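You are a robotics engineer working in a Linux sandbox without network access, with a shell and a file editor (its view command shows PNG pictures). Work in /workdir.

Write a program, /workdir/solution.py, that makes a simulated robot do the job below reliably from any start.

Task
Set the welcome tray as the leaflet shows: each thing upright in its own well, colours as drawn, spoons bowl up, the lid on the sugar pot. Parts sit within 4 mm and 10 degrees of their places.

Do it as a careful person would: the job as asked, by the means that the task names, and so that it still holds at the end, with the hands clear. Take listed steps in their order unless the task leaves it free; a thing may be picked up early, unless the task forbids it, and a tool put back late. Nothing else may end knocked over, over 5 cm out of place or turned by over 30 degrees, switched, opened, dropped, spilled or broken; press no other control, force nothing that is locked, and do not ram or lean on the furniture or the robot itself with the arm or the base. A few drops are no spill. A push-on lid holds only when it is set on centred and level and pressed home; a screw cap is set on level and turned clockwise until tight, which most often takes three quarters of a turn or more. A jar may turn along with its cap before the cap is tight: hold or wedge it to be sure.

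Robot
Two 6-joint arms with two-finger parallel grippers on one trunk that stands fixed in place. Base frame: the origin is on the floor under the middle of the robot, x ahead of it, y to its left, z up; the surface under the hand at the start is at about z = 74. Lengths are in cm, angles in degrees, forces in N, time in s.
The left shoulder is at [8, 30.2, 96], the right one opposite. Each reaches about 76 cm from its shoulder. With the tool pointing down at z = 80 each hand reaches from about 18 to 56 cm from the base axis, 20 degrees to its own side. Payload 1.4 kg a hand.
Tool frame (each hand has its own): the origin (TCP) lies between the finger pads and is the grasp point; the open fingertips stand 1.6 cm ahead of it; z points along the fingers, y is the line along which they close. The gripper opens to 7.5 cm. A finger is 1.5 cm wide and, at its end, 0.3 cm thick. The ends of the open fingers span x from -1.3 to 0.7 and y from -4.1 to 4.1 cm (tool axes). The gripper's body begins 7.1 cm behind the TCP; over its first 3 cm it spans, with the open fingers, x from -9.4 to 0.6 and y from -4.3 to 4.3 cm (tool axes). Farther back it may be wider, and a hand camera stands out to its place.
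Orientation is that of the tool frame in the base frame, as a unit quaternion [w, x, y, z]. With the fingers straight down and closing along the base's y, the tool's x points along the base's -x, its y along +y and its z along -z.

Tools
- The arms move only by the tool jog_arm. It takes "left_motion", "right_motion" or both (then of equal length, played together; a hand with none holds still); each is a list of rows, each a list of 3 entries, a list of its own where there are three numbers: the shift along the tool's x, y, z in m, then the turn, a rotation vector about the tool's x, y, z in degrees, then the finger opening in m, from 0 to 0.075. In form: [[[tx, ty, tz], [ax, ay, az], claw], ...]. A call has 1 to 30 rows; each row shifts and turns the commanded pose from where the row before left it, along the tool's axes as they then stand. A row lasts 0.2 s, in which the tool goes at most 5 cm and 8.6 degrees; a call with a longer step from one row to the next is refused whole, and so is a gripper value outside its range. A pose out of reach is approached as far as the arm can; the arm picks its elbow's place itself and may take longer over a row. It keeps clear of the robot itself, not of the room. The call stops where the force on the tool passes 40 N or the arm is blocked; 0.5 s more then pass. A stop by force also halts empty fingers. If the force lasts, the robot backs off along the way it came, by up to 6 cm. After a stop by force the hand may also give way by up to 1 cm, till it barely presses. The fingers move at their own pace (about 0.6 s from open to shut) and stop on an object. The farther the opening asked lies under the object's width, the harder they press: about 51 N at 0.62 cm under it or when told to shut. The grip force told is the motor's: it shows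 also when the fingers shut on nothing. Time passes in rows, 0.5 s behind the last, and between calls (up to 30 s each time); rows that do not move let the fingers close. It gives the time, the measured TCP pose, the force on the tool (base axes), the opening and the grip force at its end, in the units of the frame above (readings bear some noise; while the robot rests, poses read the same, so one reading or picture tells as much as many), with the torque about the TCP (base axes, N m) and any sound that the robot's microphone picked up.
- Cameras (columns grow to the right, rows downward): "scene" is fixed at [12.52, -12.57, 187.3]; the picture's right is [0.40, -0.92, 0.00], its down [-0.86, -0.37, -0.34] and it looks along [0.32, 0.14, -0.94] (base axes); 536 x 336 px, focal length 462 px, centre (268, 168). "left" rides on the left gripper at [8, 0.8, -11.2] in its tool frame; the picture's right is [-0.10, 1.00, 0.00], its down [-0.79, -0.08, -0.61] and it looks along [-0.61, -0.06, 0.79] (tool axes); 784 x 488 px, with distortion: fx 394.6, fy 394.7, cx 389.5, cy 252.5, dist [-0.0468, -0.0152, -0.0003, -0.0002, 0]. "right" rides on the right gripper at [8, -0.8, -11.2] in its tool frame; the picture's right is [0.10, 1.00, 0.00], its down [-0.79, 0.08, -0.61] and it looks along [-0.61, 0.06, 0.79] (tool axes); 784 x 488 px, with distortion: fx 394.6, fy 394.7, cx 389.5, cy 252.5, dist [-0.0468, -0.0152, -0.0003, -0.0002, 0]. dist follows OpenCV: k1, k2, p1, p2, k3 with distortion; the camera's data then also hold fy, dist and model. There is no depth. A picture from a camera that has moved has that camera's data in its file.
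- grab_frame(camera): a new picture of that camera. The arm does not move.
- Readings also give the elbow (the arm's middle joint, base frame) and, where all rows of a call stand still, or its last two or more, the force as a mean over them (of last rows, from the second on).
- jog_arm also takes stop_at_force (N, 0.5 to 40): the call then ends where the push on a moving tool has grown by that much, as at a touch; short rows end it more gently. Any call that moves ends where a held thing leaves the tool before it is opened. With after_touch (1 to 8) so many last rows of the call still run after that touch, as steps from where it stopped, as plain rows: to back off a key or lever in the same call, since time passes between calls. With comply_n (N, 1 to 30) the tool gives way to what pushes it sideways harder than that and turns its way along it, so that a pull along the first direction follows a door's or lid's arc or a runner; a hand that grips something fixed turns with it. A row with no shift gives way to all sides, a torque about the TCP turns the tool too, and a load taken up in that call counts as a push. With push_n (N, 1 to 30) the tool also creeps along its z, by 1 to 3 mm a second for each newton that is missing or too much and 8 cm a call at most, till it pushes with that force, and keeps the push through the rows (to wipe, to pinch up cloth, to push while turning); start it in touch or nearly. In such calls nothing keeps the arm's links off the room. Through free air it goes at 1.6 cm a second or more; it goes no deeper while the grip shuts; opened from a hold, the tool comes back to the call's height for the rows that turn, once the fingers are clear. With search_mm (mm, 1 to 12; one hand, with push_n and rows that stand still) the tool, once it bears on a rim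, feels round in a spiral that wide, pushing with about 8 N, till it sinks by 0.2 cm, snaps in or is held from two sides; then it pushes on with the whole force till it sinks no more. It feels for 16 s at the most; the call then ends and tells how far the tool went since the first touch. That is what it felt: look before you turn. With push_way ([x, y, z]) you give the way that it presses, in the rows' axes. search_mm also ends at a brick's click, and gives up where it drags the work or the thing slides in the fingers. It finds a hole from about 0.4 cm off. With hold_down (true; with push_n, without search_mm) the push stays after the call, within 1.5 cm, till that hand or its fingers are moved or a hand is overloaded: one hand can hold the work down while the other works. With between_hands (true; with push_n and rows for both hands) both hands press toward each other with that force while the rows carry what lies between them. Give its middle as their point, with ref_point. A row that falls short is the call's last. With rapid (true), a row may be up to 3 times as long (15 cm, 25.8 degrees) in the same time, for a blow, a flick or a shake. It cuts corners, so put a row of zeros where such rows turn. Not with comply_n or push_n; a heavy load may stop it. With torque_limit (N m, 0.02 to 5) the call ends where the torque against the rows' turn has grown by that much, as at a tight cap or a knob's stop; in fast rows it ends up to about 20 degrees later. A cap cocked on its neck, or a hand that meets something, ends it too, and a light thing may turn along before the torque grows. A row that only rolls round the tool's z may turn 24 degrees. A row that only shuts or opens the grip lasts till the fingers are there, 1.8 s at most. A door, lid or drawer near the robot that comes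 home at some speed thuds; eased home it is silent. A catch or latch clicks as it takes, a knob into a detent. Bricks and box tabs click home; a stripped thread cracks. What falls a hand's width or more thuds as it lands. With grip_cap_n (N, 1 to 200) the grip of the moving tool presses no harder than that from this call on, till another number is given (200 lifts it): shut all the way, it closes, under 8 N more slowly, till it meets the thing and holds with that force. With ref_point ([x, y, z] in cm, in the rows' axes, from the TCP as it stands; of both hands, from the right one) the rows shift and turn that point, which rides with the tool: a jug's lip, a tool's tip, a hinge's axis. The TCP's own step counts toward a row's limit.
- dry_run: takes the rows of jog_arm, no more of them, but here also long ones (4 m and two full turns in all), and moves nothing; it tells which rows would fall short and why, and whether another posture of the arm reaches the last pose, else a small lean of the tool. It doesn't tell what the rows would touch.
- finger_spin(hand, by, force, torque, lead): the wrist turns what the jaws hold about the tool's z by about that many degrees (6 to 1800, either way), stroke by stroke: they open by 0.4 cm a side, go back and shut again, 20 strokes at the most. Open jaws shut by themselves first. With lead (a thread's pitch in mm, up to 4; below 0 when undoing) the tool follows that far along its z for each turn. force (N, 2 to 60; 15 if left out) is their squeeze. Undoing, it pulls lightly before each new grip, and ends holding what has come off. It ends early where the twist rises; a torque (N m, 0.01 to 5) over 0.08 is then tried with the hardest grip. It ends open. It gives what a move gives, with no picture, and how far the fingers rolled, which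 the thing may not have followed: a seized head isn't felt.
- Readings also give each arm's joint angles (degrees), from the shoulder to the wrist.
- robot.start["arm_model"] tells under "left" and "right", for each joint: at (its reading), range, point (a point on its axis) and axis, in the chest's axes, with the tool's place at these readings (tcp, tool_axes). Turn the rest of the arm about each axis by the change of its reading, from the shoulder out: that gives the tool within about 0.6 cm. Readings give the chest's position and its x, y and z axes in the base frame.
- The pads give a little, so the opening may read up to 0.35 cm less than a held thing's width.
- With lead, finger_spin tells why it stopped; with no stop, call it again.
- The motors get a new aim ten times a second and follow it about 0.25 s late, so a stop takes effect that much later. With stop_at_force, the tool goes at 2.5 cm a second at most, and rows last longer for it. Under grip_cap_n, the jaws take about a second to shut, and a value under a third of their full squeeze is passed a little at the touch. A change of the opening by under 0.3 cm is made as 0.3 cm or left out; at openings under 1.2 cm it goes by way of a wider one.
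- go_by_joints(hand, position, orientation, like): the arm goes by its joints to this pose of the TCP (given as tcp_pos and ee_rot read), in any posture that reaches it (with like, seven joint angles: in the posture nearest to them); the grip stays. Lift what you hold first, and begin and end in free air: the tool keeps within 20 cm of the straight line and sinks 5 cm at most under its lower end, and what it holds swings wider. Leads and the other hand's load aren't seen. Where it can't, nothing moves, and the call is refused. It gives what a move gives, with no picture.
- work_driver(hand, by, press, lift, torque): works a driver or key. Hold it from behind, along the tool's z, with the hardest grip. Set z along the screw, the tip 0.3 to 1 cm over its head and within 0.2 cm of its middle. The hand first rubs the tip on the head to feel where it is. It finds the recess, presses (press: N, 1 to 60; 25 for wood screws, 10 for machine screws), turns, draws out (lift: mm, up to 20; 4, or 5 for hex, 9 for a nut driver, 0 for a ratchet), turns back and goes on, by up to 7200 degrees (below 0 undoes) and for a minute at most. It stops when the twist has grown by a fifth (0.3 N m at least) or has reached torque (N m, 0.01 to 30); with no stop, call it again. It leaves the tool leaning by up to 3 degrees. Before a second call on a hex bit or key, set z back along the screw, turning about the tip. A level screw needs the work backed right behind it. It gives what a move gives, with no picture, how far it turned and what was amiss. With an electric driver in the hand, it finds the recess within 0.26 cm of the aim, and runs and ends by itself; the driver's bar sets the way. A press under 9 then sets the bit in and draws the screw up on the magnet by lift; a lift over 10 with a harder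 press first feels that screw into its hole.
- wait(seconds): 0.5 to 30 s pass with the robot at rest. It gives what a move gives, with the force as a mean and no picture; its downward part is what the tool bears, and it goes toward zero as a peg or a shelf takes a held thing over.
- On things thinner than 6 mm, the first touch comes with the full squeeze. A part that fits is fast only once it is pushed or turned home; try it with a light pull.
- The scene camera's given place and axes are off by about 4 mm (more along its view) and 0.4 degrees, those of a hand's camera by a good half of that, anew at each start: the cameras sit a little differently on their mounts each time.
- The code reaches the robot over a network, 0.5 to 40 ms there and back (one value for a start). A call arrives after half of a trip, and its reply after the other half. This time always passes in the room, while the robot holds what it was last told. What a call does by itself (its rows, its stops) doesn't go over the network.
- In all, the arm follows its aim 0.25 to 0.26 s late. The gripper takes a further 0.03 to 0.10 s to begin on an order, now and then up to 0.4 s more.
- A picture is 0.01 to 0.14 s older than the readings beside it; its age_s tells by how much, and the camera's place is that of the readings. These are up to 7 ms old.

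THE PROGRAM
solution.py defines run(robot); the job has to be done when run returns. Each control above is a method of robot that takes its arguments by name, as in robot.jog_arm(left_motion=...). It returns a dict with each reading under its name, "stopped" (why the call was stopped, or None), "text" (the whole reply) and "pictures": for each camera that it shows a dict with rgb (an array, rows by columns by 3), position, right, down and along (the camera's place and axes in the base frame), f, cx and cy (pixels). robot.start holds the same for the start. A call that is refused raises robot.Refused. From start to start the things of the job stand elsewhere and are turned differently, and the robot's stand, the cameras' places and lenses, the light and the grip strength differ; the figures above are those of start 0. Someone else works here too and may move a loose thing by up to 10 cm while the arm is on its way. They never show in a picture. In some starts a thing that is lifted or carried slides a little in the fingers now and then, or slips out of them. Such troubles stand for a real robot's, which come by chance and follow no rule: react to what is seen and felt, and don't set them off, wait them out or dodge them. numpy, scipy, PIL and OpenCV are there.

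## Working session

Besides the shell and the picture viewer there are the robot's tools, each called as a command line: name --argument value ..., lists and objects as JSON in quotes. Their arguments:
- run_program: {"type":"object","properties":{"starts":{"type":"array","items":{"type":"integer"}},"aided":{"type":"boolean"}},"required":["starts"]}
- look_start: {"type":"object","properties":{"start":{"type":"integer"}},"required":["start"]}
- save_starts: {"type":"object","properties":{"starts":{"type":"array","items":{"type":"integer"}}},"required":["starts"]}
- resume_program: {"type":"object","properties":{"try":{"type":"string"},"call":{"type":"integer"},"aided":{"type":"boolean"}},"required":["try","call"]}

Start 0 reads:
t: 0.0
left_tcp_pos: [34.93, 33.84, 97.19]
left_ee_rot: [0.01, 0.003, 1.0, 0.002]
left_contact_force: [-0.2, 0.6, -0.7]
left_moment: [0.02, 0.02, 0.0]
left_width: 7.51
left_finger_force: 0.1
left_joint angles: [-6.5, 12.8, 0.0, 91.9, 74.1, 90.1, -6.8]
left_elbow: [13.79, 30.9, 121.69]
right_tcp_pos: [27.02, -3.66, 97.34]
right_ee_rot: [-0.001, -0.002, 1.0, 0.004]
right_contact_force: [-1.3, -0.7, -0.9]
right_moment: [0.02, 0.02, 0.01]
right_width: 7.51
right_finger_force: 0.0
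right_joint angles: [45.9, 20.6, 0.0, 81.7, 77.4, 89.6, 45.7]
right_elbow: [13.93, -21.91, 120.69]
chest position: [0.0, -0.03, 96.0]
chest axes: [[1.0, 0.0004, 0.0], [-0.0004, 1.0, 0.0], [0.0, 0.0, 1.0]]
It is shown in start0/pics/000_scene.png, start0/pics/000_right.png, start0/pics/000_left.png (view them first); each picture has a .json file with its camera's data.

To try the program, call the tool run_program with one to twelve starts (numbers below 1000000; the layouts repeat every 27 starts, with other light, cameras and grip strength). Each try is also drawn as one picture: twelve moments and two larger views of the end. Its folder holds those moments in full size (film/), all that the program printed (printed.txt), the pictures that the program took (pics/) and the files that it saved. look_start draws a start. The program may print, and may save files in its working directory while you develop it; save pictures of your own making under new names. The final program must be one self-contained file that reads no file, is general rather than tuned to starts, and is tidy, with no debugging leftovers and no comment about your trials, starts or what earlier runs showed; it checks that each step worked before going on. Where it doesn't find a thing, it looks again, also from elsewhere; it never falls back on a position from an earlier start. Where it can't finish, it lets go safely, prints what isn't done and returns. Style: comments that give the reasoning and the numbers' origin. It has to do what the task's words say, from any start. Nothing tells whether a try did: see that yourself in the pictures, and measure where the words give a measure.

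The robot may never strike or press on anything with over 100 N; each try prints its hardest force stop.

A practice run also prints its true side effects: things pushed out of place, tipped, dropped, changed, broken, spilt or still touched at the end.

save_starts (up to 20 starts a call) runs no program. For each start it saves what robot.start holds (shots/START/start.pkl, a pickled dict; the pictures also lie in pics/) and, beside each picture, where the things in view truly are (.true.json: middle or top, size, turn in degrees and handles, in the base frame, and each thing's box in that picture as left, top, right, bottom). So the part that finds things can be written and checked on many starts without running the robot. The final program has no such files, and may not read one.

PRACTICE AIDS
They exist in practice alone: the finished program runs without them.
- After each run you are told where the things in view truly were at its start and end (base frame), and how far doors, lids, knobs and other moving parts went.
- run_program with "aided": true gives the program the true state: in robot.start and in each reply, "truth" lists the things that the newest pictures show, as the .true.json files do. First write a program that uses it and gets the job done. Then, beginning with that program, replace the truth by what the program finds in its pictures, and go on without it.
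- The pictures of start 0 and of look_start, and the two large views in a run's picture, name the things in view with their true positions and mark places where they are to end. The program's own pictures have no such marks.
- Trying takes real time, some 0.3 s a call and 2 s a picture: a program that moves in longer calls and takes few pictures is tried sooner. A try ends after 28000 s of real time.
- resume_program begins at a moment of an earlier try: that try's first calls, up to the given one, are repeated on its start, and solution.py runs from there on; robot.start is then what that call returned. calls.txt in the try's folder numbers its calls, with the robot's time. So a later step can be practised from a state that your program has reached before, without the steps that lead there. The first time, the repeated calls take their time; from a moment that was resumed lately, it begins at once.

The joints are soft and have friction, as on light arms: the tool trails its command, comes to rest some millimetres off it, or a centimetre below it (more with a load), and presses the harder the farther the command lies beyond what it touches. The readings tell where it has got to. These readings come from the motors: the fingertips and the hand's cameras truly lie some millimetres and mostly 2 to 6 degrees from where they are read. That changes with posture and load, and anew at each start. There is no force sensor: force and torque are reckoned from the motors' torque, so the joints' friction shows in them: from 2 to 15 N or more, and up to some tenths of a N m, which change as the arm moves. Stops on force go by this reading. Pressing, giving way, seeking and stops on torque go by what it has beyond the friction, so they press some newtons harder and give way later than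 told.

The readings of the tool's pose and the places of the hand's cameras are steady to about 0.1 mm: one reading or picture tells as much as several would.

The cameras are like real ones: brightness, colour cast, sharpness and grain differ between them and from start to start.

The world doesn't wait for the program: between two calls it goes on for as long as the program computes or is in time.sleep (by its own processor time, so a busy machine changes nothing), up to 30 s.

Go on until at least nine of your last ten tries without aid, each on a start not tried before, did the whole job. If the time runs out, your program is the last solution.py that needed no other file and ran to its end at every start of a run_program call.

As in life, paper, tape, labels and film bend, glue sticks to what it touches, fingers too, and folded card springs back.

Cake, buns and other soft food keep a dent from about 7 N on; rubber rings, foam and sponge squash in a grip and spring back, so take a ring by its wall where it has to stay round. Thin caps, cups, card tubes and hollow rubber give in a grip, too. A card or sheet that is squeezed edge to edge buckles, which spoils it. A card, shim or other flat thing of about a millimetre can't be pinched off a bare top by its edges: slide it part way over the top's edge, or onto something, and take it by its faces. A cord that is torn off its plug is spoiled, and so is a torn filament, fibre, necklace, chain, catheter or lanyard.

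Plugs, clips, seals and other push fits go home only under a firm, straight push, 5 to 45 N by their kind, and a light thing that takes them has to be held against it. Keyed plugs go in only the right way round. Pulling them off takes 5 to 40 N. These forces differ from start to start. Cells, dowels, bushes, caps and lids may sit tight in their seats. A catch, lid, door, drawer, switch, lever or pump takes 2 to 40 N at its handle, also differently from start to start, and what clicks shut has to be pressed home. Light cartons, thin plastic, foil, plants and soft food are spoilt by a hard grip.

```bash
cd /workdir; ls -laR . | head -50; cat start0/pics/*.json; nproc; free -g; python3 -c "import cv2,scipy,numpy;print(cv2.__version__,scipy.__version__,numpy.__version__)"; pip list 2>/dev/null
```

```text
.:
total 16
drwxr-xr-x  4 agent agent 4096 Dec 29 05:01 .
drwxr-xr-x 22 root  root  4096 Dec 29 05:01 ..
drwxr-xr-x  2 agent agent 4096 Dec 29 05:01 pics
drwxr-xr-x  3 agent agent 4096 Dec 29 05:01 start0

./pics:
total 8
drwxr-xr-x 2 agent agent 4096 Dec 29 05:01 .
drwxr-xr-x 4 agent agent 4096 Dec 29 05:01 ..

./start0:
total 12
drwxr-xr-x 3 agent agent 4096 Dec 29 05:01 .
drwxr-xr-x 4 agent agent 4096 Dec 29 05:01 ..
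drwxr-xr-x 2 agent agent 4096 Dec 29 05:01 pics

./start0/pics:
total 1540
drwxr-xr-x 2 agent agent   4096 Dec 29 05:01 .
drwxr-xr-x 3 agent agent   4096 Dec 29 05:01 ..
-rw-r--r-- 1 agent agent    276 Jan  1  1970 000_left.json
-rw-r--r-- 1 agent agent 614360 Jan  1  1970 000_left.png
-rw-r--r-- 1 agent agent    276 Jan  1  1970 000_right.json
-rw-r--r-- 1 agent agent 594823 Jan  1  1970 000_right.png
-rw-r--r-- 1 agent agent    195 Jan  1  1970 000_scene.json
-rw-r--r-- 1 agent agent 342498 Jan  1  1970 000_scene.png
{"position": [26.73, 34.63, 108.3], "right": [0.1033, 0.9947, 0.0064], "down": [0.7737, -0.0844, 0.6278], "along": [0.625, -0.0599, -0.7784], "f": 394.6, "cx": 389.5, "cy": 252.5, "fy": 394.7, "dist": [-0.0468, -0.0152, -0.0003, -0.0002, 0], "model": "radial", "age_s": 0.017}{"position": [19.08, -4.53, 108.54], "right": [-0.1015, 0.9948, 0.0081], "down": [0.7872, 0.0754, 0.6119], "along": [0.6082, 0.0685, -0.7909], "f": 394.6, "cx": 389.5, "cy": 252.5, "fy": 394.7, "dist": [-0.0468, -0.0152, -0.0003, -0.0002, 0], "model": "radial", "age_s": 0.02}{"position": [12.52, -12.57, 187.3], "right": [0.3971, -0.9178, 0.0], "down": [-0.8619, -0.3729, -0.3435], "along": [0.3152, 0.1364, -0.9392], "f": 461.6, "cx": 268.0, "cy": 168.0, "age_s": 0.02}2
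               total        used        free      shared  buff/cache   available
Mem:               3           0           3           0           0           3
Swap:              0           0           0
4.12.0 1.16.1 2.3.5
```

View /workdir/start0/pics/000_scene.png

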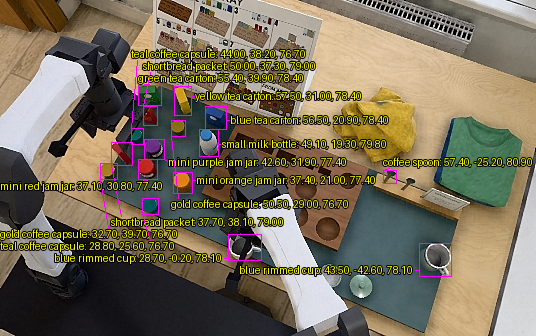

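View /workdir/start0/pics/000_right.png

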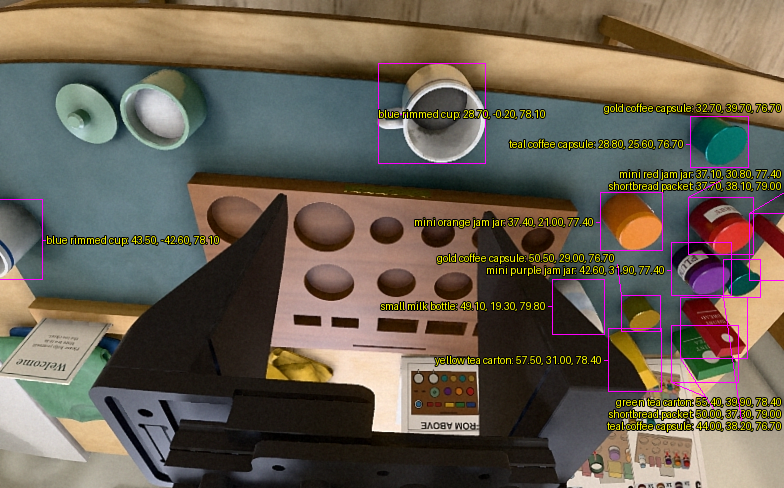

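View /workdir/start0/pics/000_left.png

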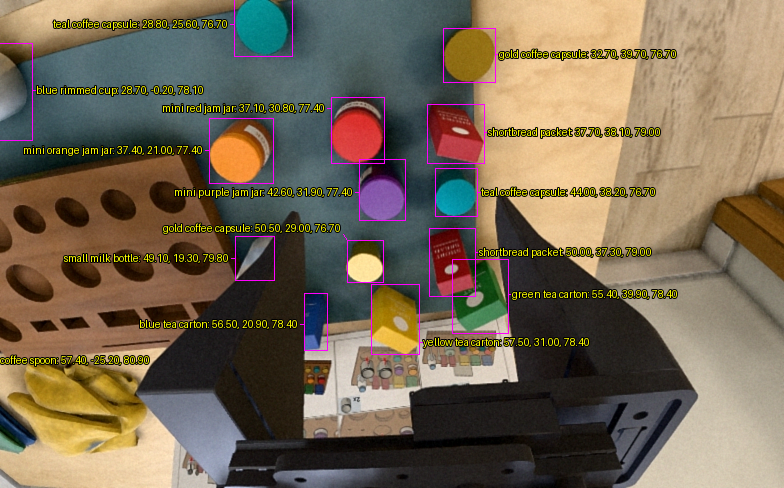

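save_starts --starts '[0,1,2,3,4,5,6,7,8,9,10,11,12,13]'

```text
shots/0: start.pkl, pics/000_scene.true.json, pics/000_right.true.json, pics/000_left.true.json
shots/1: start.pkl, pics/000_scene.true.json, pics/000_right.true.json, pics/000_left.true.json
shots/2: start.pkl, pics/000_scene.true.json, pics/000_right.true.json, pics/000_left.true.json
shots/3: start.pkl, pics/000_scene.true.json, pics/000_right.true.json, pics/000_left.true.json
shots/4: start.pkl, pics/000_scene.true.json, pics/000_right.true.json, pics/000_left.true.json
shots/5: start.pkl, pics/000_scene.true.json, pics/000_right.true.json, pics/000_left.true.json
shots/6: start.pkl, pics/000_scene.true.json, pics/000_right.true.json, pics/000_left.true.json
shots/7: start.pkl, pics/000_scene.true.json, pics/000_right.true.json, pics/000_left.true.json
shots/8: start.pkl, pics/000_scene.true.json, pics/000_right.true.json, pics/000_left.true.json
shots/9: start.pkl, pics/000_scene.true.json, pics/000_right.true.json, pics/000_left.true.json
shots/10: start.pkl, pics/000_scene.true.json, pics/000_right.true.json, pics/000_left.true.json
shots/11: start.pkl, pics/000_scene.true.json, pics/000_right.true.json, pics/000_left.true.json
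shots/12: start.pkl, pics/000_scene.true.json, pics/000_right.true.json, pics/000_left.true.json
shots/13: start.pkl, pics/000_scene.true.json, pics/000_right.true.json, pics/000_left.true.json
```

look_start --start 1

```text
t: 0.0
left_tcp_pos: [28.32, 43.68, 97.28]
left_ee_rot: [-0.001, -0.002, 1.0, 0.005]
left_contact_force: [0.1, 0.0, 0.3]
left_moment: [0.0, -0.01, 0.01]
left_width: 7.49
left_finger_force: 0.2
left_joint angles: [-26.8, 6.0, 0.0, 100.0, 73.9, 90.6, -26.7]
left_elbow: [10.19, 32.1, 122.3]
right_tcp_pos: [23.98, -49.11, 97.22]
right_ee_rot: [-0.001, 0.0, 1.0, -0.003]
right_contact_force: [-0.2, -0.3, 0.6]
right_moment: [-0.04, -0.01, 0.0]
right_width: 7.49
right_finger_force: 0.0
right_joint angles: [-40.3, 4.6, 0.0, 101.6, 73.6, 90.4, -40.3]
right_elbow: [9.08, -32.7, 122.3]
chest position: [0.01, -0.02, 96.01]
chest axes: [[1.0, 0.0, 0.0], [0.0, 1.0, 0.0], [0.0, 0.0, 1.0]]
pictures: runs/002_start1/pics/000_scene.png, runs/002_start1/pics/000_right.png, runs/002_start1/pics/000_left.png
```

```bash
cd /workdir; ls -R shots/0 runs; cat shots/0/pics/000_scene.true.json; echo; python3 -c "
import pickle
d=pickle.load(open('shots/0/start.pkl','rb'))
for k,v in d.items():
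    if k=='pictures':
        for c,p in v.items(): print(c,{a:(b if a!='rgb' else b.shape) for a,b in p.items()})
    else: print(k,v)
"
```

```text
runs:
002_start1

runs/002_start1:
pics

runs/002_start1/pics:
000_left.json
000_left.png
000_right.json
000_right.png
000_scene.json
000_scene.png

shots/0:
pics
start.pkl

shots/0/pics:
000_left.json
000_left.png
000_left.true.json
000_right.json
000_right.png
000_right.true.json
000_scene.json
000_scene.png
000_scene.true.json
{"time_s": 0.0, "things": [{"name": "blue tea carton", "centre": [56.5, 20.9, 78.4], "size": [4.6, 2.2, 6.4], "yaw": -90.0, "tilt": 0, "foot_top_z": [75.2, 81.6], "box": [205, 106, 226, 129]}, {"name": "green tea carton", "centre": [55.4, 39.9, 78.4], "size": [4.6, 2.2, 6.4], "yaw": -62.0, "tilt": 0, "foot_top_z": [75.2, 81.6], "box": [138, 85, 161, 105]}, {"name": "yellow tea carton", "centre": [57.5, 31.0, 78.4], "size": [4.6, 2.2, 6.4], "yaw": 46.0, "tilt": 0, "foot_top_z": [75.2, 81.6], "box": [174, 86, 191, 115]}, {"name": "shortbread packet", "centre": [50.0, 37.3, 79.0], "size": [3.0, 1.6, 7.6], "yaw": 103.0, "tilt": 0, "foot_top_z": [75.2, 82.8], "box": [143, 106, 157, 125]}, {"name": "shortbread packet", "centre": [37.7, 38.1, 79.0], "size": [3.0, 1.6, 7.6], "yaw": -109.0, "tilt": 0, "foot_top_z": [75.2, 82.8], "box": [111, 142, 132, 165]}, {"name": "small milk bottle", "centre": [49.1, 19.3, 79.8], "size": [4.2, 4.2, 9.2], "yaw": 12.0, "tilt": 0, "foot_top_z": [75.2, 84.4], "box": [199, 129, 218, 156]}, {"name": "mini red jam jar", "centre": [37.1, 30.8, 77.4], "size": [4.0, 4.0, 4.4], "yaw": -89.0, "tilt": 0, "foot_top_z": [75.2, 79.6], "box": [138, 159, 157, 179]}, {"name": "mini orange jam jar", "centre": [37.4, 21.0, 77.4], "size": [4.0, 4.0, 4.4], "yaw": 172.0, "tilt": 0, "foot_top_z":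 [75.2, 79.6], "box": [173, 172, 192, 193]}, {"name": "mini purple jam jar", "centre": [42.6, 31.9, 77.4], "size": [4.0, 4.0, 4.4], "yaw": -2.0, "tilt": 0, "foot_top_z": [75.2, 79.6], "box": [144, 139, 164, 159]}, {"name": "gold coffee capsule", "centre": [32.7, 39.7, 76.7], "size": [3.6, 3.6, 3.0], "yaw": 13.0, "tilt": 0, "foot_top_z": [75.2, 78.2], "box": [100, 163, 117, 179]}, {"name": "teal coffee capsule", "centre": [44.0, 38.2, 76.7], "size": [3.6, 3.6, 3.0], "yaw": 156.0, "tilt": 0, "foot_top_z": [75.2, 78.2], "box": [131, 128, 143, 144]}, {"name": "gold coffee capsule", "centre": [50.5, 29.0, 76.7], "size": [3.6, 3.6, 3.0], "yaw": 73.0, "tilt": 0, "foot_top_z": [75.2, 78.2], "box": [171, 120, 185, 136]}, {"name": "teal coffee capsule", "centre": [28.8, 25.6, 76.7], "size": [3.6, 3.6, 3.0], "yaw": 153.0, "tilt": 0, "foot_top_z": [75.2, 78.2], "box": [142, 198, 158, 214]}, {"name": "blue rimmed cup", "centre": [28.7, -0.2, 78.1], "size": [7.8, 5.7, 5.8], "yaw": -80.0, "tilt": 0, "foot_top_z": [75.2, 81.0], "box": [228, 234, 261, 260]}, {"name": "coffee spoon", "centre": [57.4, -25.2, 80.9], "size": [2.2, 0.5, 10.7], "yaw": -90.0, "tilt": 1, "foot_top_z": [75.6, 86.3], "box": [383, 170, 396, 183]}, {"name": "blue rimmed cup", "centre": [43.5, -42.6, 78.1], "size": [7.8, 5.7, 5.8], "yaw": -129.0, "tilt": 0, "foot_top_z": [75.2, 81.0], "box": [419, 243, 451, 276]}]}
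stopped None
text t: 0.0
left_tcp_pos: [34.93, 33.84, 97.19]
left_ee_rot: [0.01, 0.003, 1.0, 0.002]
left_contact_force: [-0.2, 0.6, -0.7]
left_moment: [0.02, 0.02, 0.0]
left_width: 7.51
left_finger_force: 0.1
left_joint angles: [-6.5, 12.8, 0.0, 91.9, 74.1, 90.1, -6.8]
left_elbow: [13.79, 30.9, 121.69]
right_tcp_pos: [27.02, -3.66, 97.34]
right_ee_rot: [-0.001, -0.002, 1.0, 0.004]
right_contact_force: [-1.3, -0.7, -0.9]
right_moment: [0.02, 0.02, 0.01]
right_width: 7.51
right_finger_force: 0.0
right_joint angles: [45.9, 20.6, 0.0, 81.7, 77.4, 89.6, 45.7]
right_elbow: [13.93, -21.91, 120.69]
chest position: [0.0, -0.03, 96.0]
chest axes: [[1.0, 0.0004, 0.0], [-0.0004, 1.0, 0.0], [0.0, 0.0, 1.0]]
t 0.0
left_tcp_pos [34.93, 33.84, 97.19]
left_ee_rot [0.01, 0.003, 1.0, 0.002]
left_contact_force [-0.2, 0.6, -0.7]
left_moment [0.02, 0.02, 0.0]
left_width 7.51
left_finger_force 0.1
left_joint angles [-6.5, 12.8, 0.0, 91.9, 74.1, 90.1, -6.8]
left_elbow [13.79, 30.9, 121.69]
right_tcp_pos [27.02, -3.66, 97.34]
right_ee_rot [-0.001, -0.002, 1.0, 0.004]
right_contact_force [-1.3, -0.7, -0.9]
right_moment [0.02, 0.02, 0.01]
right_width 7.51
right_finger_force 0.0
right_joint angles [45.9, 20.6, 0.0, 81.7, 77.4, 89.6, 45.7]
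right_elbow [13.93, -21.91, 120.69]
chest position [0.0, -0.03, 96.0]
chest axes [[1.0, 0.0004, 0.0], [-0.0004, 1.0, 0.0], [0.0, 0.0, 1.0]]
scene {'position': array([ 12.52, -12.57, 187.3 ]), 'right': array([ 0.3971, -0.9178,  0.    ]), 'down': array([-0.8619, -0.3729, -0.3435]), 'along': array([ 0.3152,  0.1364, -0.9392]), 'f': 461.6, 'cx': 268.0, 'cy': 168.0, 'age_s': 0.02, 'rgb': (336, 536, 3)}
right {'position': array([ 19.08,  -4.53, 108.54]), 'right': array([-0.1015,  0.9948,  0.0081]), 'down': array([0.7872, 0.0754, 0.6119]), 'along': array([ 0.6082,  0.0685, -0.7909]), 'f': 394.6, 'cx': 389.5, 'cy': 252.5, 'fy': 394.7, 'dist': array([-0.0468, -0.0152, -0.0003, -0.0002,  0.    ]), 'model': 'radial', 'age_s': 0.02, 'rgb': (488, 784, 3)}
left {'position': array([ 26.73,  34.63, 108.3 ]), 'right': array([0.1033, 0.9947, 0.0064]), 'down': array([ 0.7737, -0.0844,  0.6278]), 'along': array([ 0.625 , -0.0599, -0.7784]), 'f': 394.6, 'cx': 389.5, 'cy': 252.5, 'fy': 394.7, 'dist': array([-0.0468, -0.0152, -0.0003, -0.0002,  0.    ]), 'model': 'radial', 'age_s': 0.017, 'rgb': (488, 784, 3)}
arm_model {'left': {'at': [-6.46, 12.81, 0.0, 91.92, 74.1, 90.1, -6.81], 'range': [[-148.0, 173.0], [-88.0, 118.0], [0.0, 0.0], [2.0, 175.0], [-88.0, 88.0], [2.0, 178.0], [-118.0, 118.0]], 'point': [[6.0, 30.0, -4.09], [7.99, 30.22, 0.0], [7.99, 30.22, 0.0], [13.8, 30.88, 25.74], [38.86, 33.72, 25.32], [42.94, 34.18, 18.0], [39.08, 33.75, 14.39]], 'axis': [[0.0, 0.0, -1.0], [-0.1125, 0.9937, 0.0], [0.0, 0.0, 0.0], [-0.1125, 0.9937, 0.0], [-0.1125, 0.9937, 0.0], [0.9934, 0.1125, 0.0204], [-0.02, -0.004, 0.9998]], 'slides': [False, False, False, False, False, False, False], 'tcp': [34.95, 33.83, 1.2], 'tool_axes': [[-0.9998, 0.006, -0.02], [0.006, 1.0, 0.0041], [0.02, 0.004, -0.9998]]}, 'right':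 {'at': [45.88, 20.59, 0.0, 81.72, 77.43, 89.63, 45.68], 'range': [[-148.0, 173.0], [-88.0, 118.0], [0.0, 0.0], [2.0, 175.0], [-88.0, 88.0], [2.0, 178.0], [-118.0, 118.0]], 'point': [[6.0, -30.0, -4.09], [7.39, -28.56, 0.0], [7.39, -28.56, 0.0], [13.85, -21.9, 24.71], [31.41, -3.8, 25.35], [34.18, -0.94, 17.97], [31.43, -3.75, 14.42]], 'axis': [[0.0, 0.0, 1.0], [-0.7179, 0.6962, 0.0], [0.0, 0.0, 0.0], [-0.7179, 0.6962, 0.0], [-0.7179, 0.6962, 0.0], [-0.6962, -0.7179, -0.0046], [-0.0015, 0.0079, -1.0]], 'slides': [False, False, False, False, False, False, False], 'tcp': [27.01, -3.66, 1.33], 'tool_axes': [[-1.0, -0.0034, 0.0015], [-0.0034, 1.0, 0.0079], [-0.0015, 0.0079, -1.0]]}}
```

View /workdir/runs/002_start1/pics/000_scene.png

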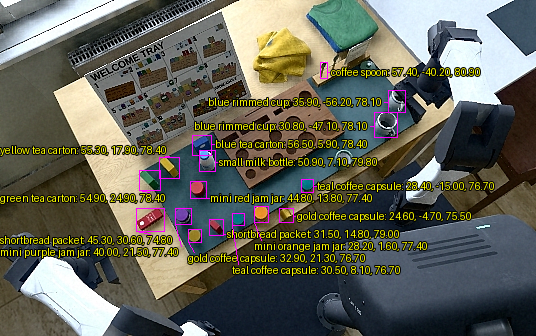

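save_starts --starts '[14,15,16,17,18,19,20,21,22,23,24,25,26]'

```text
shots/14: start.pkl, pics/000_scene.true.json, pics/000_right.true.json, pics/000_left.true.json
shots/15: start.pkl, pics/000_scene.true.json, pics/000_right.true.json, pics/000_left.true.json
shots/16: start.pkl, pics/000_scene.true.json, pics/000_right.true.json, pics/000_left.true.json
shots/17: start.pkl, pics/000_scene.true.json, pics/000_right.true.json, pics/000_left.true.json
shots/18: start.pkl, pics/000_scene.true.json, pics/000_right.true.json, pics/000_left.true.json
shots/19: start.pkl, pics/000_scene.true.json, pics/000_right.true.json, pics/000_left.true.json
shots/20: start.pkl, pics/000_scene.true.json, pics/000_right.true.json, pics/000_left.true.json
shots/21: start.pkl, pics/000_scene.true.json, pics/000_right.true.json, pics/000_left.true.json
shots/22: start.pkl, pics/000_scene.true.json, pics/000_right.true.json, pics/000_left.true.json
shots/23: start.pkl, pics/000_scene.true.json, pics/000_right.true.json, pics/000_left.true.json
shots/24: start.pkl, pics/000_scene.true.json, pics/000_right.true.json, pics/000_left.true.json
shots/25: start.pkl, pics/000_scene.true.json, pics/000_right.true.json, pics/000_left.true.json
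shots/26: start.pkl, pics/000_scene.true.json, pics/000_right.true.json, pics/000_left.true.json
```

```bash
cd /workdir; cat > mont.py <<'E'
import cv2,numpy as np,pickle,json
for g in range(0,27,9):
    ims=[]
    for s in range(g,g+9):
        d=pickle.load(open(f'shots/{s}/start.pkl','rb'))
        im=d['pictures']['scene']['rgb'][:,:,::-1].copy()
        cv2.putText(im,str(s),(5,20),0,0.7,(0,0,255),2)
        ims.append(im)
    print([i.shape for i in ims])
    m=np.vstack([np.hstack(ims[i*3:i*3+3]) for i in range(3)])
    cv2.imwrite(f'/tmp/m{g}.png',m)
E
python3 mont.py
python3 - <<'E'
import json,pickle
for s in range(27):
    T={}
    for c in ['scene','left','right']:
        for t in json.load(open(f'/workdir/shots/{s}/pics/000_{c}.true.json'))['things']:
            T[(t['name'],tuple(t['centre']))]=t
    d=pickle.load(open(f'/workdir/shots/{s}/start.pkl','rb'))
    print('---',s,len(T),d['left_tcp_pos'],d['right_tcp_pos'],d['pictures']['scene']['position'])
    if s<6:
      for k in sorted(T): t=T[k];print('  ',t['name'],t['centre'],t['size'],t['yaw'],t['tilt'],t['foot_top_z'],{a:b for a,b in t.items() if a not in('name','centre','size','yaw','tilt','foot_top_z','box')})
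E
```

```text
[(336, 536, 3), (336, 536, 3), (336, 536, 3), (336, 536, 3), (336, 536, 3), (336, 536, 3), (336, 536, 3), (336, 536, 3), (336, 536, 3)]
[(336, 536, 3), (336, 536, 3), (336, 536, 3), (336, 536, 3), (336, 536, 3), (336, 536, 3), (336, 536, 3), (336, 536, 3), (336, 536, 3)]
[(336, 536, 3), (336, 536, 3), (336, 536, 3), (336, 536, 3), (336, 536, 3), (336, 536, 3), (336, 536, 3), (336, 536, 3), (336, 536, 3)]
--- 0 16 [34.93, 33.84, 97.19] [27.02, -3.66, 97.34] [ 12.52 -12.57 187.3 ]
   blue rimmed cup [28.7, -0.2, 78.1] [7.8, 5.7, 5.8] -80.0 0 [75.2, 81.0] {}
   blue rimmed cup [43.5, -42.6, 78.1] [7.8, 5.7, 5.8] -129.0 0 [75.2, 81.0] {}
   blue tea carton [56.5, 20.9, 78.4] [4.6, 2.2, 6.4] -90.0 0 [75.2, 81.6] {}
   coffee spoon [57.4, -25.2, 80.9] [2.2, 0.5, 10.7] -90.0 1 [75.6, 86.3] {}
   gold coffee capsule [32.7, 39.7, 76.7] [3.6, 3.6, 3.0] 13.0 0 [75.2, 78.2] {}
   gold coffee capsule [50.5, 29.0, 76.7] [3.6, 3.6, 3.0] 73.0 0 [75.2, 78.2] {}
   green tea carton [55.4, 39.9, 78.4] [4.6, 2.2, 6.4] -62.0 0 [75.2, 81.6] {}
   mini orange jam jar [37.4, 21.0, 77.4] [4.0, 4.0, 4.4] 172.0 0 [75.2, 79.6] {}
   mini purple jam jar [42.6, 31.9, 77.4] [4.0, 4.0, 4.4] -2.0 0 [75.2, 79.6] {}
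   mini red jam jar [37.1, 30.8, 77.4] [4.0, 4.0, 4.4] -89.0 0 [75.2, 79.6] {}
   shortbread packet [37.7, 38.1, 79.0] [3.0, 1.6, 7.6] -109.0 0 [75.2, 82.8] {}
   shortbread packet [50.0, 37.3, 79.0] [3.0, 1.6, 7.6] 103.0 0 [75.2, 82.8] {}
   small milk bottle [49.1, 19.3, 79.8] [4.2, 4.2, 9.2] 12.0 0 [75.2, 84.4] {}
   teal coffee capsule [28.8, 25.6, 76.7] [3.6, 3.6, 3.0] 153.0 0 [75.2, 78.2] {}
   teal coffee capsule [44.0, 38.2, 76.7] [3.6, 3.6, 3.0] 156.0 0 [75.2, 78.2] {}
   yellow tea carton [57.5, 31.0, 78.4] [4.6, 2.2, 6.4] 46.0 0 [75.2, 81.6] {}
--- 1 16 [28.32, 43.68, 97.28] [23.98, -49.11, 97.22] [  4.99  12.99 188.86]
   blue rimmed cup [30.8, -47.1, 78.1] [7.8, 5.7, 5.8] 176.0 0 [75.2, 81.0] {}
   blue rimmed cup [35.9, -56.2, 78.1] [7.8, 5.7, 5.8] 147.0 0 [75.2, 81.0] {}
   blue tea carton [56.5, 5.9, 78.4] [4.6, 2.2, 6.4] -90.0 0 [75.2, 81.6] {}
   coffee spoon [57.4, -40.2, 80.9] [2.2, 0.5, 10.7] -90.0 1 [75.6, 86.3] {}
   gold coffee capsule [24.6, -4.7, 75.5] [3.6, 3.6, 3.0] 89.0 88 [73.0, 78.1] {}
   gold coffee capsule [32.9, 21.3, 76.7] [3.6, 3.6, 3.0] -116.0 0 [75.2, 78.2] {}
   green tea carton [54.9, 24.9, 78.4] [4.6, 2.2, 6.4] -165.0 0 [75.2, 81.6] {}
   mini orange jam jar [28.2, 1.6, 77.4] [4.0, 4.0, 4.4] 162.0 0 [75.2, 79.6] {}
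   mini purple jam jar [40.0, 21.5, 77.4] [4.0, 4.0, 4.4] -90.0 0 [75.2, 79.6] {}
   mini red jam jar [44.8, 13.8, 77.4] [4.0, 4.0, 4.4] 73.0 0 [75.2, 79.6] {}
   shortbread packet [31.5, 14.8, 79.0] [3.0, 1.6, 7.6] 18.0 0 [75.2, 82.8] {}
   shortbread packet [45.3, 30.6, 74.8] [3.0, 1.6, 7.6] 4.0 90 [74.0, 75.6] {}
   small milk bottle [50.9, 7.1, 79.8] [4.2, 4.2, 9.2] -143.0 0 [75.2, 84.4] {}
   teal coffee capsule [28.4, -15.0, 76.7] [3.6, 3.6, 3.0] 80.0 0 [75.2, 78.2] {}
   teal coffee capsule [30.5, 8.1, 76.7] [3.6, 3.6, 3.0] 65.0 0 [75.2, 78.2] {}
   yellow tea carton [55.3, 17.9, 78.4] [4.6, 2.2, 6.4] 12.0 0 [75.2, 81.6] {}
--- 2 16 [30.48, 13.48, 97.34] [29.94, -14.79, 97.3] [ 24.76 104.89 161.19]
   blue rimmed cup [26.3, -22.5, 78.1] [7.8, 5.7, 5.8] -68.0 0 [75.2, 81.0] {}
   blue rimmed cup [29.4, -38.8, 78.1] [7.8, 5.7, 5.8] -151.0 0 [75.2, 81.0] {}
   blue tea carton [51.5, 15.9, 78.4] [4.6, 2.2, 6.4] -90.0 0 [75.2, 81.6] {}
   coffee spoon [52.4, -30.2, 80.9] [2.2, 0.5, 10.7] -90.0 1 [75.6, 86.3] {}
   gold coffee capsule [24.4, 23.7, 76.7] [3.6, 3.6, 3.0] -148.0 0 [75.2, 78.2] {}
   gold coffee capsule [26.3, 34.0, 76.7] [3.6, 3.6, 3.0] 32.0 0 [75.2, 78.2] {}
   green tea carton [50.7, 32.1, 78.4] [4.6, 2.2, 6.4] 54.0 0 [75.2, 81.6] {}
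   mini orange jam jar [24.5, 0.6, 77.4] [4.0, 4.0, 4.4] -79.0 0 [75.2, 79.6] {}
   mini purple jam jar [30.2, 16.7, 77.4] [4.0, 4.0, 4.4] 85.0 0 [75.2, 79.6] {}
   mini red jam jar [27.5, 10.6, 77.4] [4.0, 4.0, 4.4] -175.0 0 [75.2, 79.6] {}
   shortbread packet [35.6, 23.8, 79.0] [3.0, 1.6, 7.6] -163.0 0 [75.2, 82.8] {}
   shortbread packet [40.7, 34.9, 79.0] [3.0, 1.6, 7.6] -103.0 0 [75.2, 82.8] {}
   small milk bottle [43.5, 17.0, 79.8] [4.2, 4.2, 9.2] -90.0 0 [75.2, 84.4] {}
   teal coffee capsule [26.1, -11.0, 76.7] [3.6, 3.6, 3.0] -30.0 0 [75.2, 78.2] {}
   teal coffee capsule [37.4, 18.1, 76.7] [3.6, 3.6, 3.0] 138.0 0 [75.2, 78.2] {}
   yellow tea carton [48.6, 23.1, 78.4] [4.6, 2.2, 6.4] 133.0 0 [75.2, 81.6] {}
--- 3 16 [35.75, 24.13, 97.35] [29.84, -40.36, 97.06] [  5.35 -14.54 189.31]
   blue rimmed cup [23.0, -6.6, 78.1] [7.8, 5.7, 5.8] 172.0 0 [75.2, 81.0] {}
   blue rimmed cup [23.4, -41.3, 78.1] [7.8, 5.7, 5.8] 71.0 0 [75.2, 81.0] {}
   blue tea carton [51.5, 20.9, 78.4] [4.6, 2.2, 6.4] -90.0 0 [75.2, 81.6] {}
   coffee spoon [52.4, -25.2, 80.9] [2.2, 0.5, 10.7] -90.0 1 [75.6, 86.3] {}
   gold coffee capsule [28.6, 33.9, 76.7] [3.6, 3.6, 3.0] 175.0 0 [75.2, 78.2] {}
   gold coffee capsule [34.9, 36.1, 76.7] [3.6, 3.6, 3.0] 145.0 0 [75.2, 78.2] {}
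   green tea carton [52.6, 47.0, 76.3] [4.6, 2.2, 6.4] 177.0 90 [74.0, 78.6] {}
   mini orange jam jar [32.7, 27.8, 77.4] [4.0, 4.0, 4.4] -116.0 0 [75.2, 79.6] {}
   mini purple jam jar [27.3, 8.5, 77.4] [4.0, 4.0, 4.4] 118.0 0 [75.2, 79.6] {}
   mini red jam jar [46.4, 30.5, 77.4] [4.0, 4.0, 4.4] -104.0 0 [75.2, 79.6] {}
   shortbread packet [23.7, 46.5, 74.8] [3.0, 1.6, 7.6] 4.0 90 [74.0, 75.6] {}
   shortbread packet [40.8, 37.6, 79.0] [3.0, 1.6, 7.6] 20.0 0 [75.2, 82.8] {}
   small milk bottle [41.9, 19.4, 79.8] [4.2, 4.2, 9.2] -170.0 0 [75.2, 84.4] {}
   teal coffee capsule [23.1, 2.3, 76.7] [3.6, 3.6, 3.0] 78.0 0 [75.2, 78.2] {}
   teal coffee capsule [26.4, 25.8, 76.7] [3.6, 3.6, 3.0] 107.0 0 [75.2, 78.2] {}
   yellow tea carton [51.8, 27.7, 78.4] [4.6, 2.2, 6.4] 108.0 0 [75.2, 81.6] {}
--- 4 16 [32.19, 28.12, 101.58] [27.14, -3.67, 97.31] [ -3.28 -21.6  184.36]
   blue rimmed cup [22.1, -43.0, 78.1] [7.8, 5.7, 5.8] 141.0 0 [75.2, 81.0] {}
   blue rimmed cup [40.3, -47.6, 77.5] [7.8, 5.7, 5.8] -154.0 22 [73.2, 81.8] {}
   blue tea carton [53.1, 19.5, 78.4] [4.6, 2.2, 6.4] -10.0 0 [75.2, 81.6] {}
   coffee spoon [52.4, -25.2, 80.9] [2.2, 0.5, 10.7] -90.0 1 [75.6, 86.3] {}
   gold coffee capsule [43.3, 44.6, 75.6] [3.6, 3.6, 3.0] -179.0 84 [73.0, 78.3] {}
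   gold coffee capsule [44.5, 34.5, 76.7] [3.6, 3.6, 3.0] -4.0 0 [75.2, 78.2] {}
   green tea carton [51.5, 36.5, 78.4] [4.6, 2.2, 6.4] -90.0 0 [75.2, 81.6] {}
   mini orange jam jar [37.1, 21.2, 77.4] [4.0, 4.0, 4.4] 141.0 0 [75.2, 79.6] {}
   mini purple jam jar [35.0, 36.5, 77.4] [4.0, 4.0, 4.4] -90.0 0 [75.2, 79.6] {}
   mini red jam jar [28.0, 34.6, 77.4] [4.0, 4.0, 4.4] -113.0 0 [75.2, 79.6] {}
   shortbread packet [32.0, 46.6, 74.8] [3.0, 1.6, 7.6] 153.0 90 [74.0, 75.6] {}
   shortbread packet [42.0, 29.7, 79.0] [3.0, 1.6, 7.6] 165.0 0 [75.2, 82.8] {}
   small milk bottle [43.5, 22.0, 79.8] [4.2, 4.2, 9.2] -90.0 0 [75.2, 84.4] {}
   teal coffee capsule [23.9, 22.5, 76.7] [3.6, 3.6, 3.0] 5.0 0 [75.2, 78.2] {}
   teal coffee capsule [26.2, 4.3, 76.7] [3.6, 3.6, 3.0] -10.0 0 [75.2, 78.2] {}
   yellow tea carton [49.6, 26.2, 78.4] [4.6, 2.2, 6.4] -168.0 0 [75.2, 81.6] {}
--- 5 16 [30.15, 14.64, 97.31] [26.6, -6.54, 99.37] [ 29.62  99.98 172.74]
   blue rimmed cup [29.0, -32.3, 78.1] [7.8, 5.7, 5.8] 76.0 0 [75.2, 81.0] {}
   blue rimmed cup [40.8, -31.1, 78.1] [7.8, 5.7, 5.8] 15.0 0 [75.2, 81.0] {}
   blue tea carton [54.7, 16.1, 78.4] [4.6, 2.2, 6.4] 93.0 0 [75.2, 81.6] {}
   coffee spoon [52.4, -30.2, 80.9] [2.2, 0.5, 10.7] -90.0 1 [75.6, 86.3] {}
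   gold coffee capsule [23.1, 33.0, 76.7] [3.6, 3.6, 3.0] -134.0 0 [75.2, 78.2] {}
   gold coffee capsule [29.4, 35.1, 76.7] [3.6, 3.6, 3.0] 103.0 0 [75.2, 78.2] {}
   green tea carton [47.9, 32.2, 78.4] [4.6, 2.2, 6.4] -79.0 0 [75.2, 81.6] {}
   mini orange jam jar [35.0, 16.5, 77.4] [4.0, 4.0, 4.4] -90.0 0 [75.2, 79.6] {}
   mini purple jam jar [35.7, 35.4, 77.4] [4.0, 4.0, 4.4] 99.0 0 [75.2, 79.6] {}
   mini red jam jar [26.2, -7.3, 77.4] [4.0, 4.0, 4.4] 138.0 0 [75.2, 79.6] {}
   shortbread packet [25.4, -0.8, 79.0] [3.0, 1.6, 7.6] -66.0 0 [75.2, 82.8] {}
   shortbread packet [43.5, 31.0, 79.0] [3.0, 1.6, 7.6] -90.0 0 [75.2, 82.8] {}
   small milk bottle [43.5, 17.0, 79.8] [4.2, 4.2, 9.2] -90.0 0 [75.2, 84.4] {}
   teal coffee capsule [26.4, -13.7, 76.7] [3.6, 3.6, 3.0] 8.0 0 [75.2, 78.2] {}
   teal coffee capsule [35.1, 24.4, 76.7] [3.6, 3.6, 3.0] -51.0 0 [75.2, 78.2] {}
   yellow tea carton [51.5, 23.7, 78.4] [4.6, 2.2, 6.4] -90.0 0 [75.2, 81.6] {}
--- 6 16 [32.15, 22.65, 97.5] [26.72, -6.13, 97.32] [ 10.88 -42.29 211.18]
--- 7 16 [32.36, 26.45, 99.55] [26.88, -4.21, 97.36] [ -6.6  -32.7  214.28]
--- 8 16 [24.95, 47.93, 97.05] [30.58, -13.19, 97.33] [ 22.85  -9.69 188.71]
--- 9 16 [34.18, 19.98, 97.33] [31.82, -10.08, 97.29] [ -8.94 -25.87 213.96]
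--- 10 16 [30.14, 14.33, 97.36] [25.75, -47.01, 97.22] [ 13.53 -17.38 188.89]
--- 11 16 [27.51, 44.3, 97.18] [24.55, -48.25, 97.18] [  9.54  12.94 188.44]
--- 12 16 [26.9, 5.68, 100.51] [28.02, -18.13, 103.1] [ 10.76 -13.38 188.24]
--- 13 16 [33.91, 20.59, 97.34] [26.17, -8.43, 100.45] [ 11.73 -13.86 186.62]
--- 14 16 [31.93, 23.61, 97.3] [32.27, -9.17, 97.29] [ -7.83 -32.61 218.33]
--- 15 16 [33.15, 21.48, 97.36] [31.24, -11.66, 97.33] [  4.3  -29.65 189.37]
--- 16 16 [29.22, 41.94, 98.07] [32.38, -22.64, 97.33] [ 13.62 -30.63 191.45]
--- 17 16 [25.49, 47.37, 97.33] [27.01, -45.48, 97.1] [ 15.91  15.28 185.12]
--- 18 16 [30.69, 13.62, 97.34] [26.61, -6.63, 97.33] [ 24.6  -83.11 150.17]
--- 19 16 [27.31, 44.29, 97.05] [30.07, -14.38, 102.54] [ 17.79   8.33 190.13]
--- 20 16 [31.45, 11.53, 99.45] [26.35, -46.48, 97.16] [  3.9   -8.84 187.68]
--- 21 16 [31.49, 23.46, 101.25] [26.26, -7.19, 97.34] [  2.55 -29.7  219.59]
--- 22 16 [30.91, 24.67, 97.28] [27.17, -2.68, 97.34] [ 22.31   2.43 188.37]
--- 23 16 [34.29, 29.36, 99.56] [26.75, -6.1, 97.32] [  8.11 -24.19 182.95]
--- 24 16 [27.72, 44.33, 100.81] [24.62, -48.32, 97.19] [ 22.64   8.   193.29]
--- 25 16 [35.16, 28.75, 97.28] [29.51, -40.34, 96.84] [  1.61  -5.22 188.05]
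--- 26 16 [36.61, 20.79, 97.28] [26.58, -6.48, 97.28] [ 29.91 -16.62 185.43]
```

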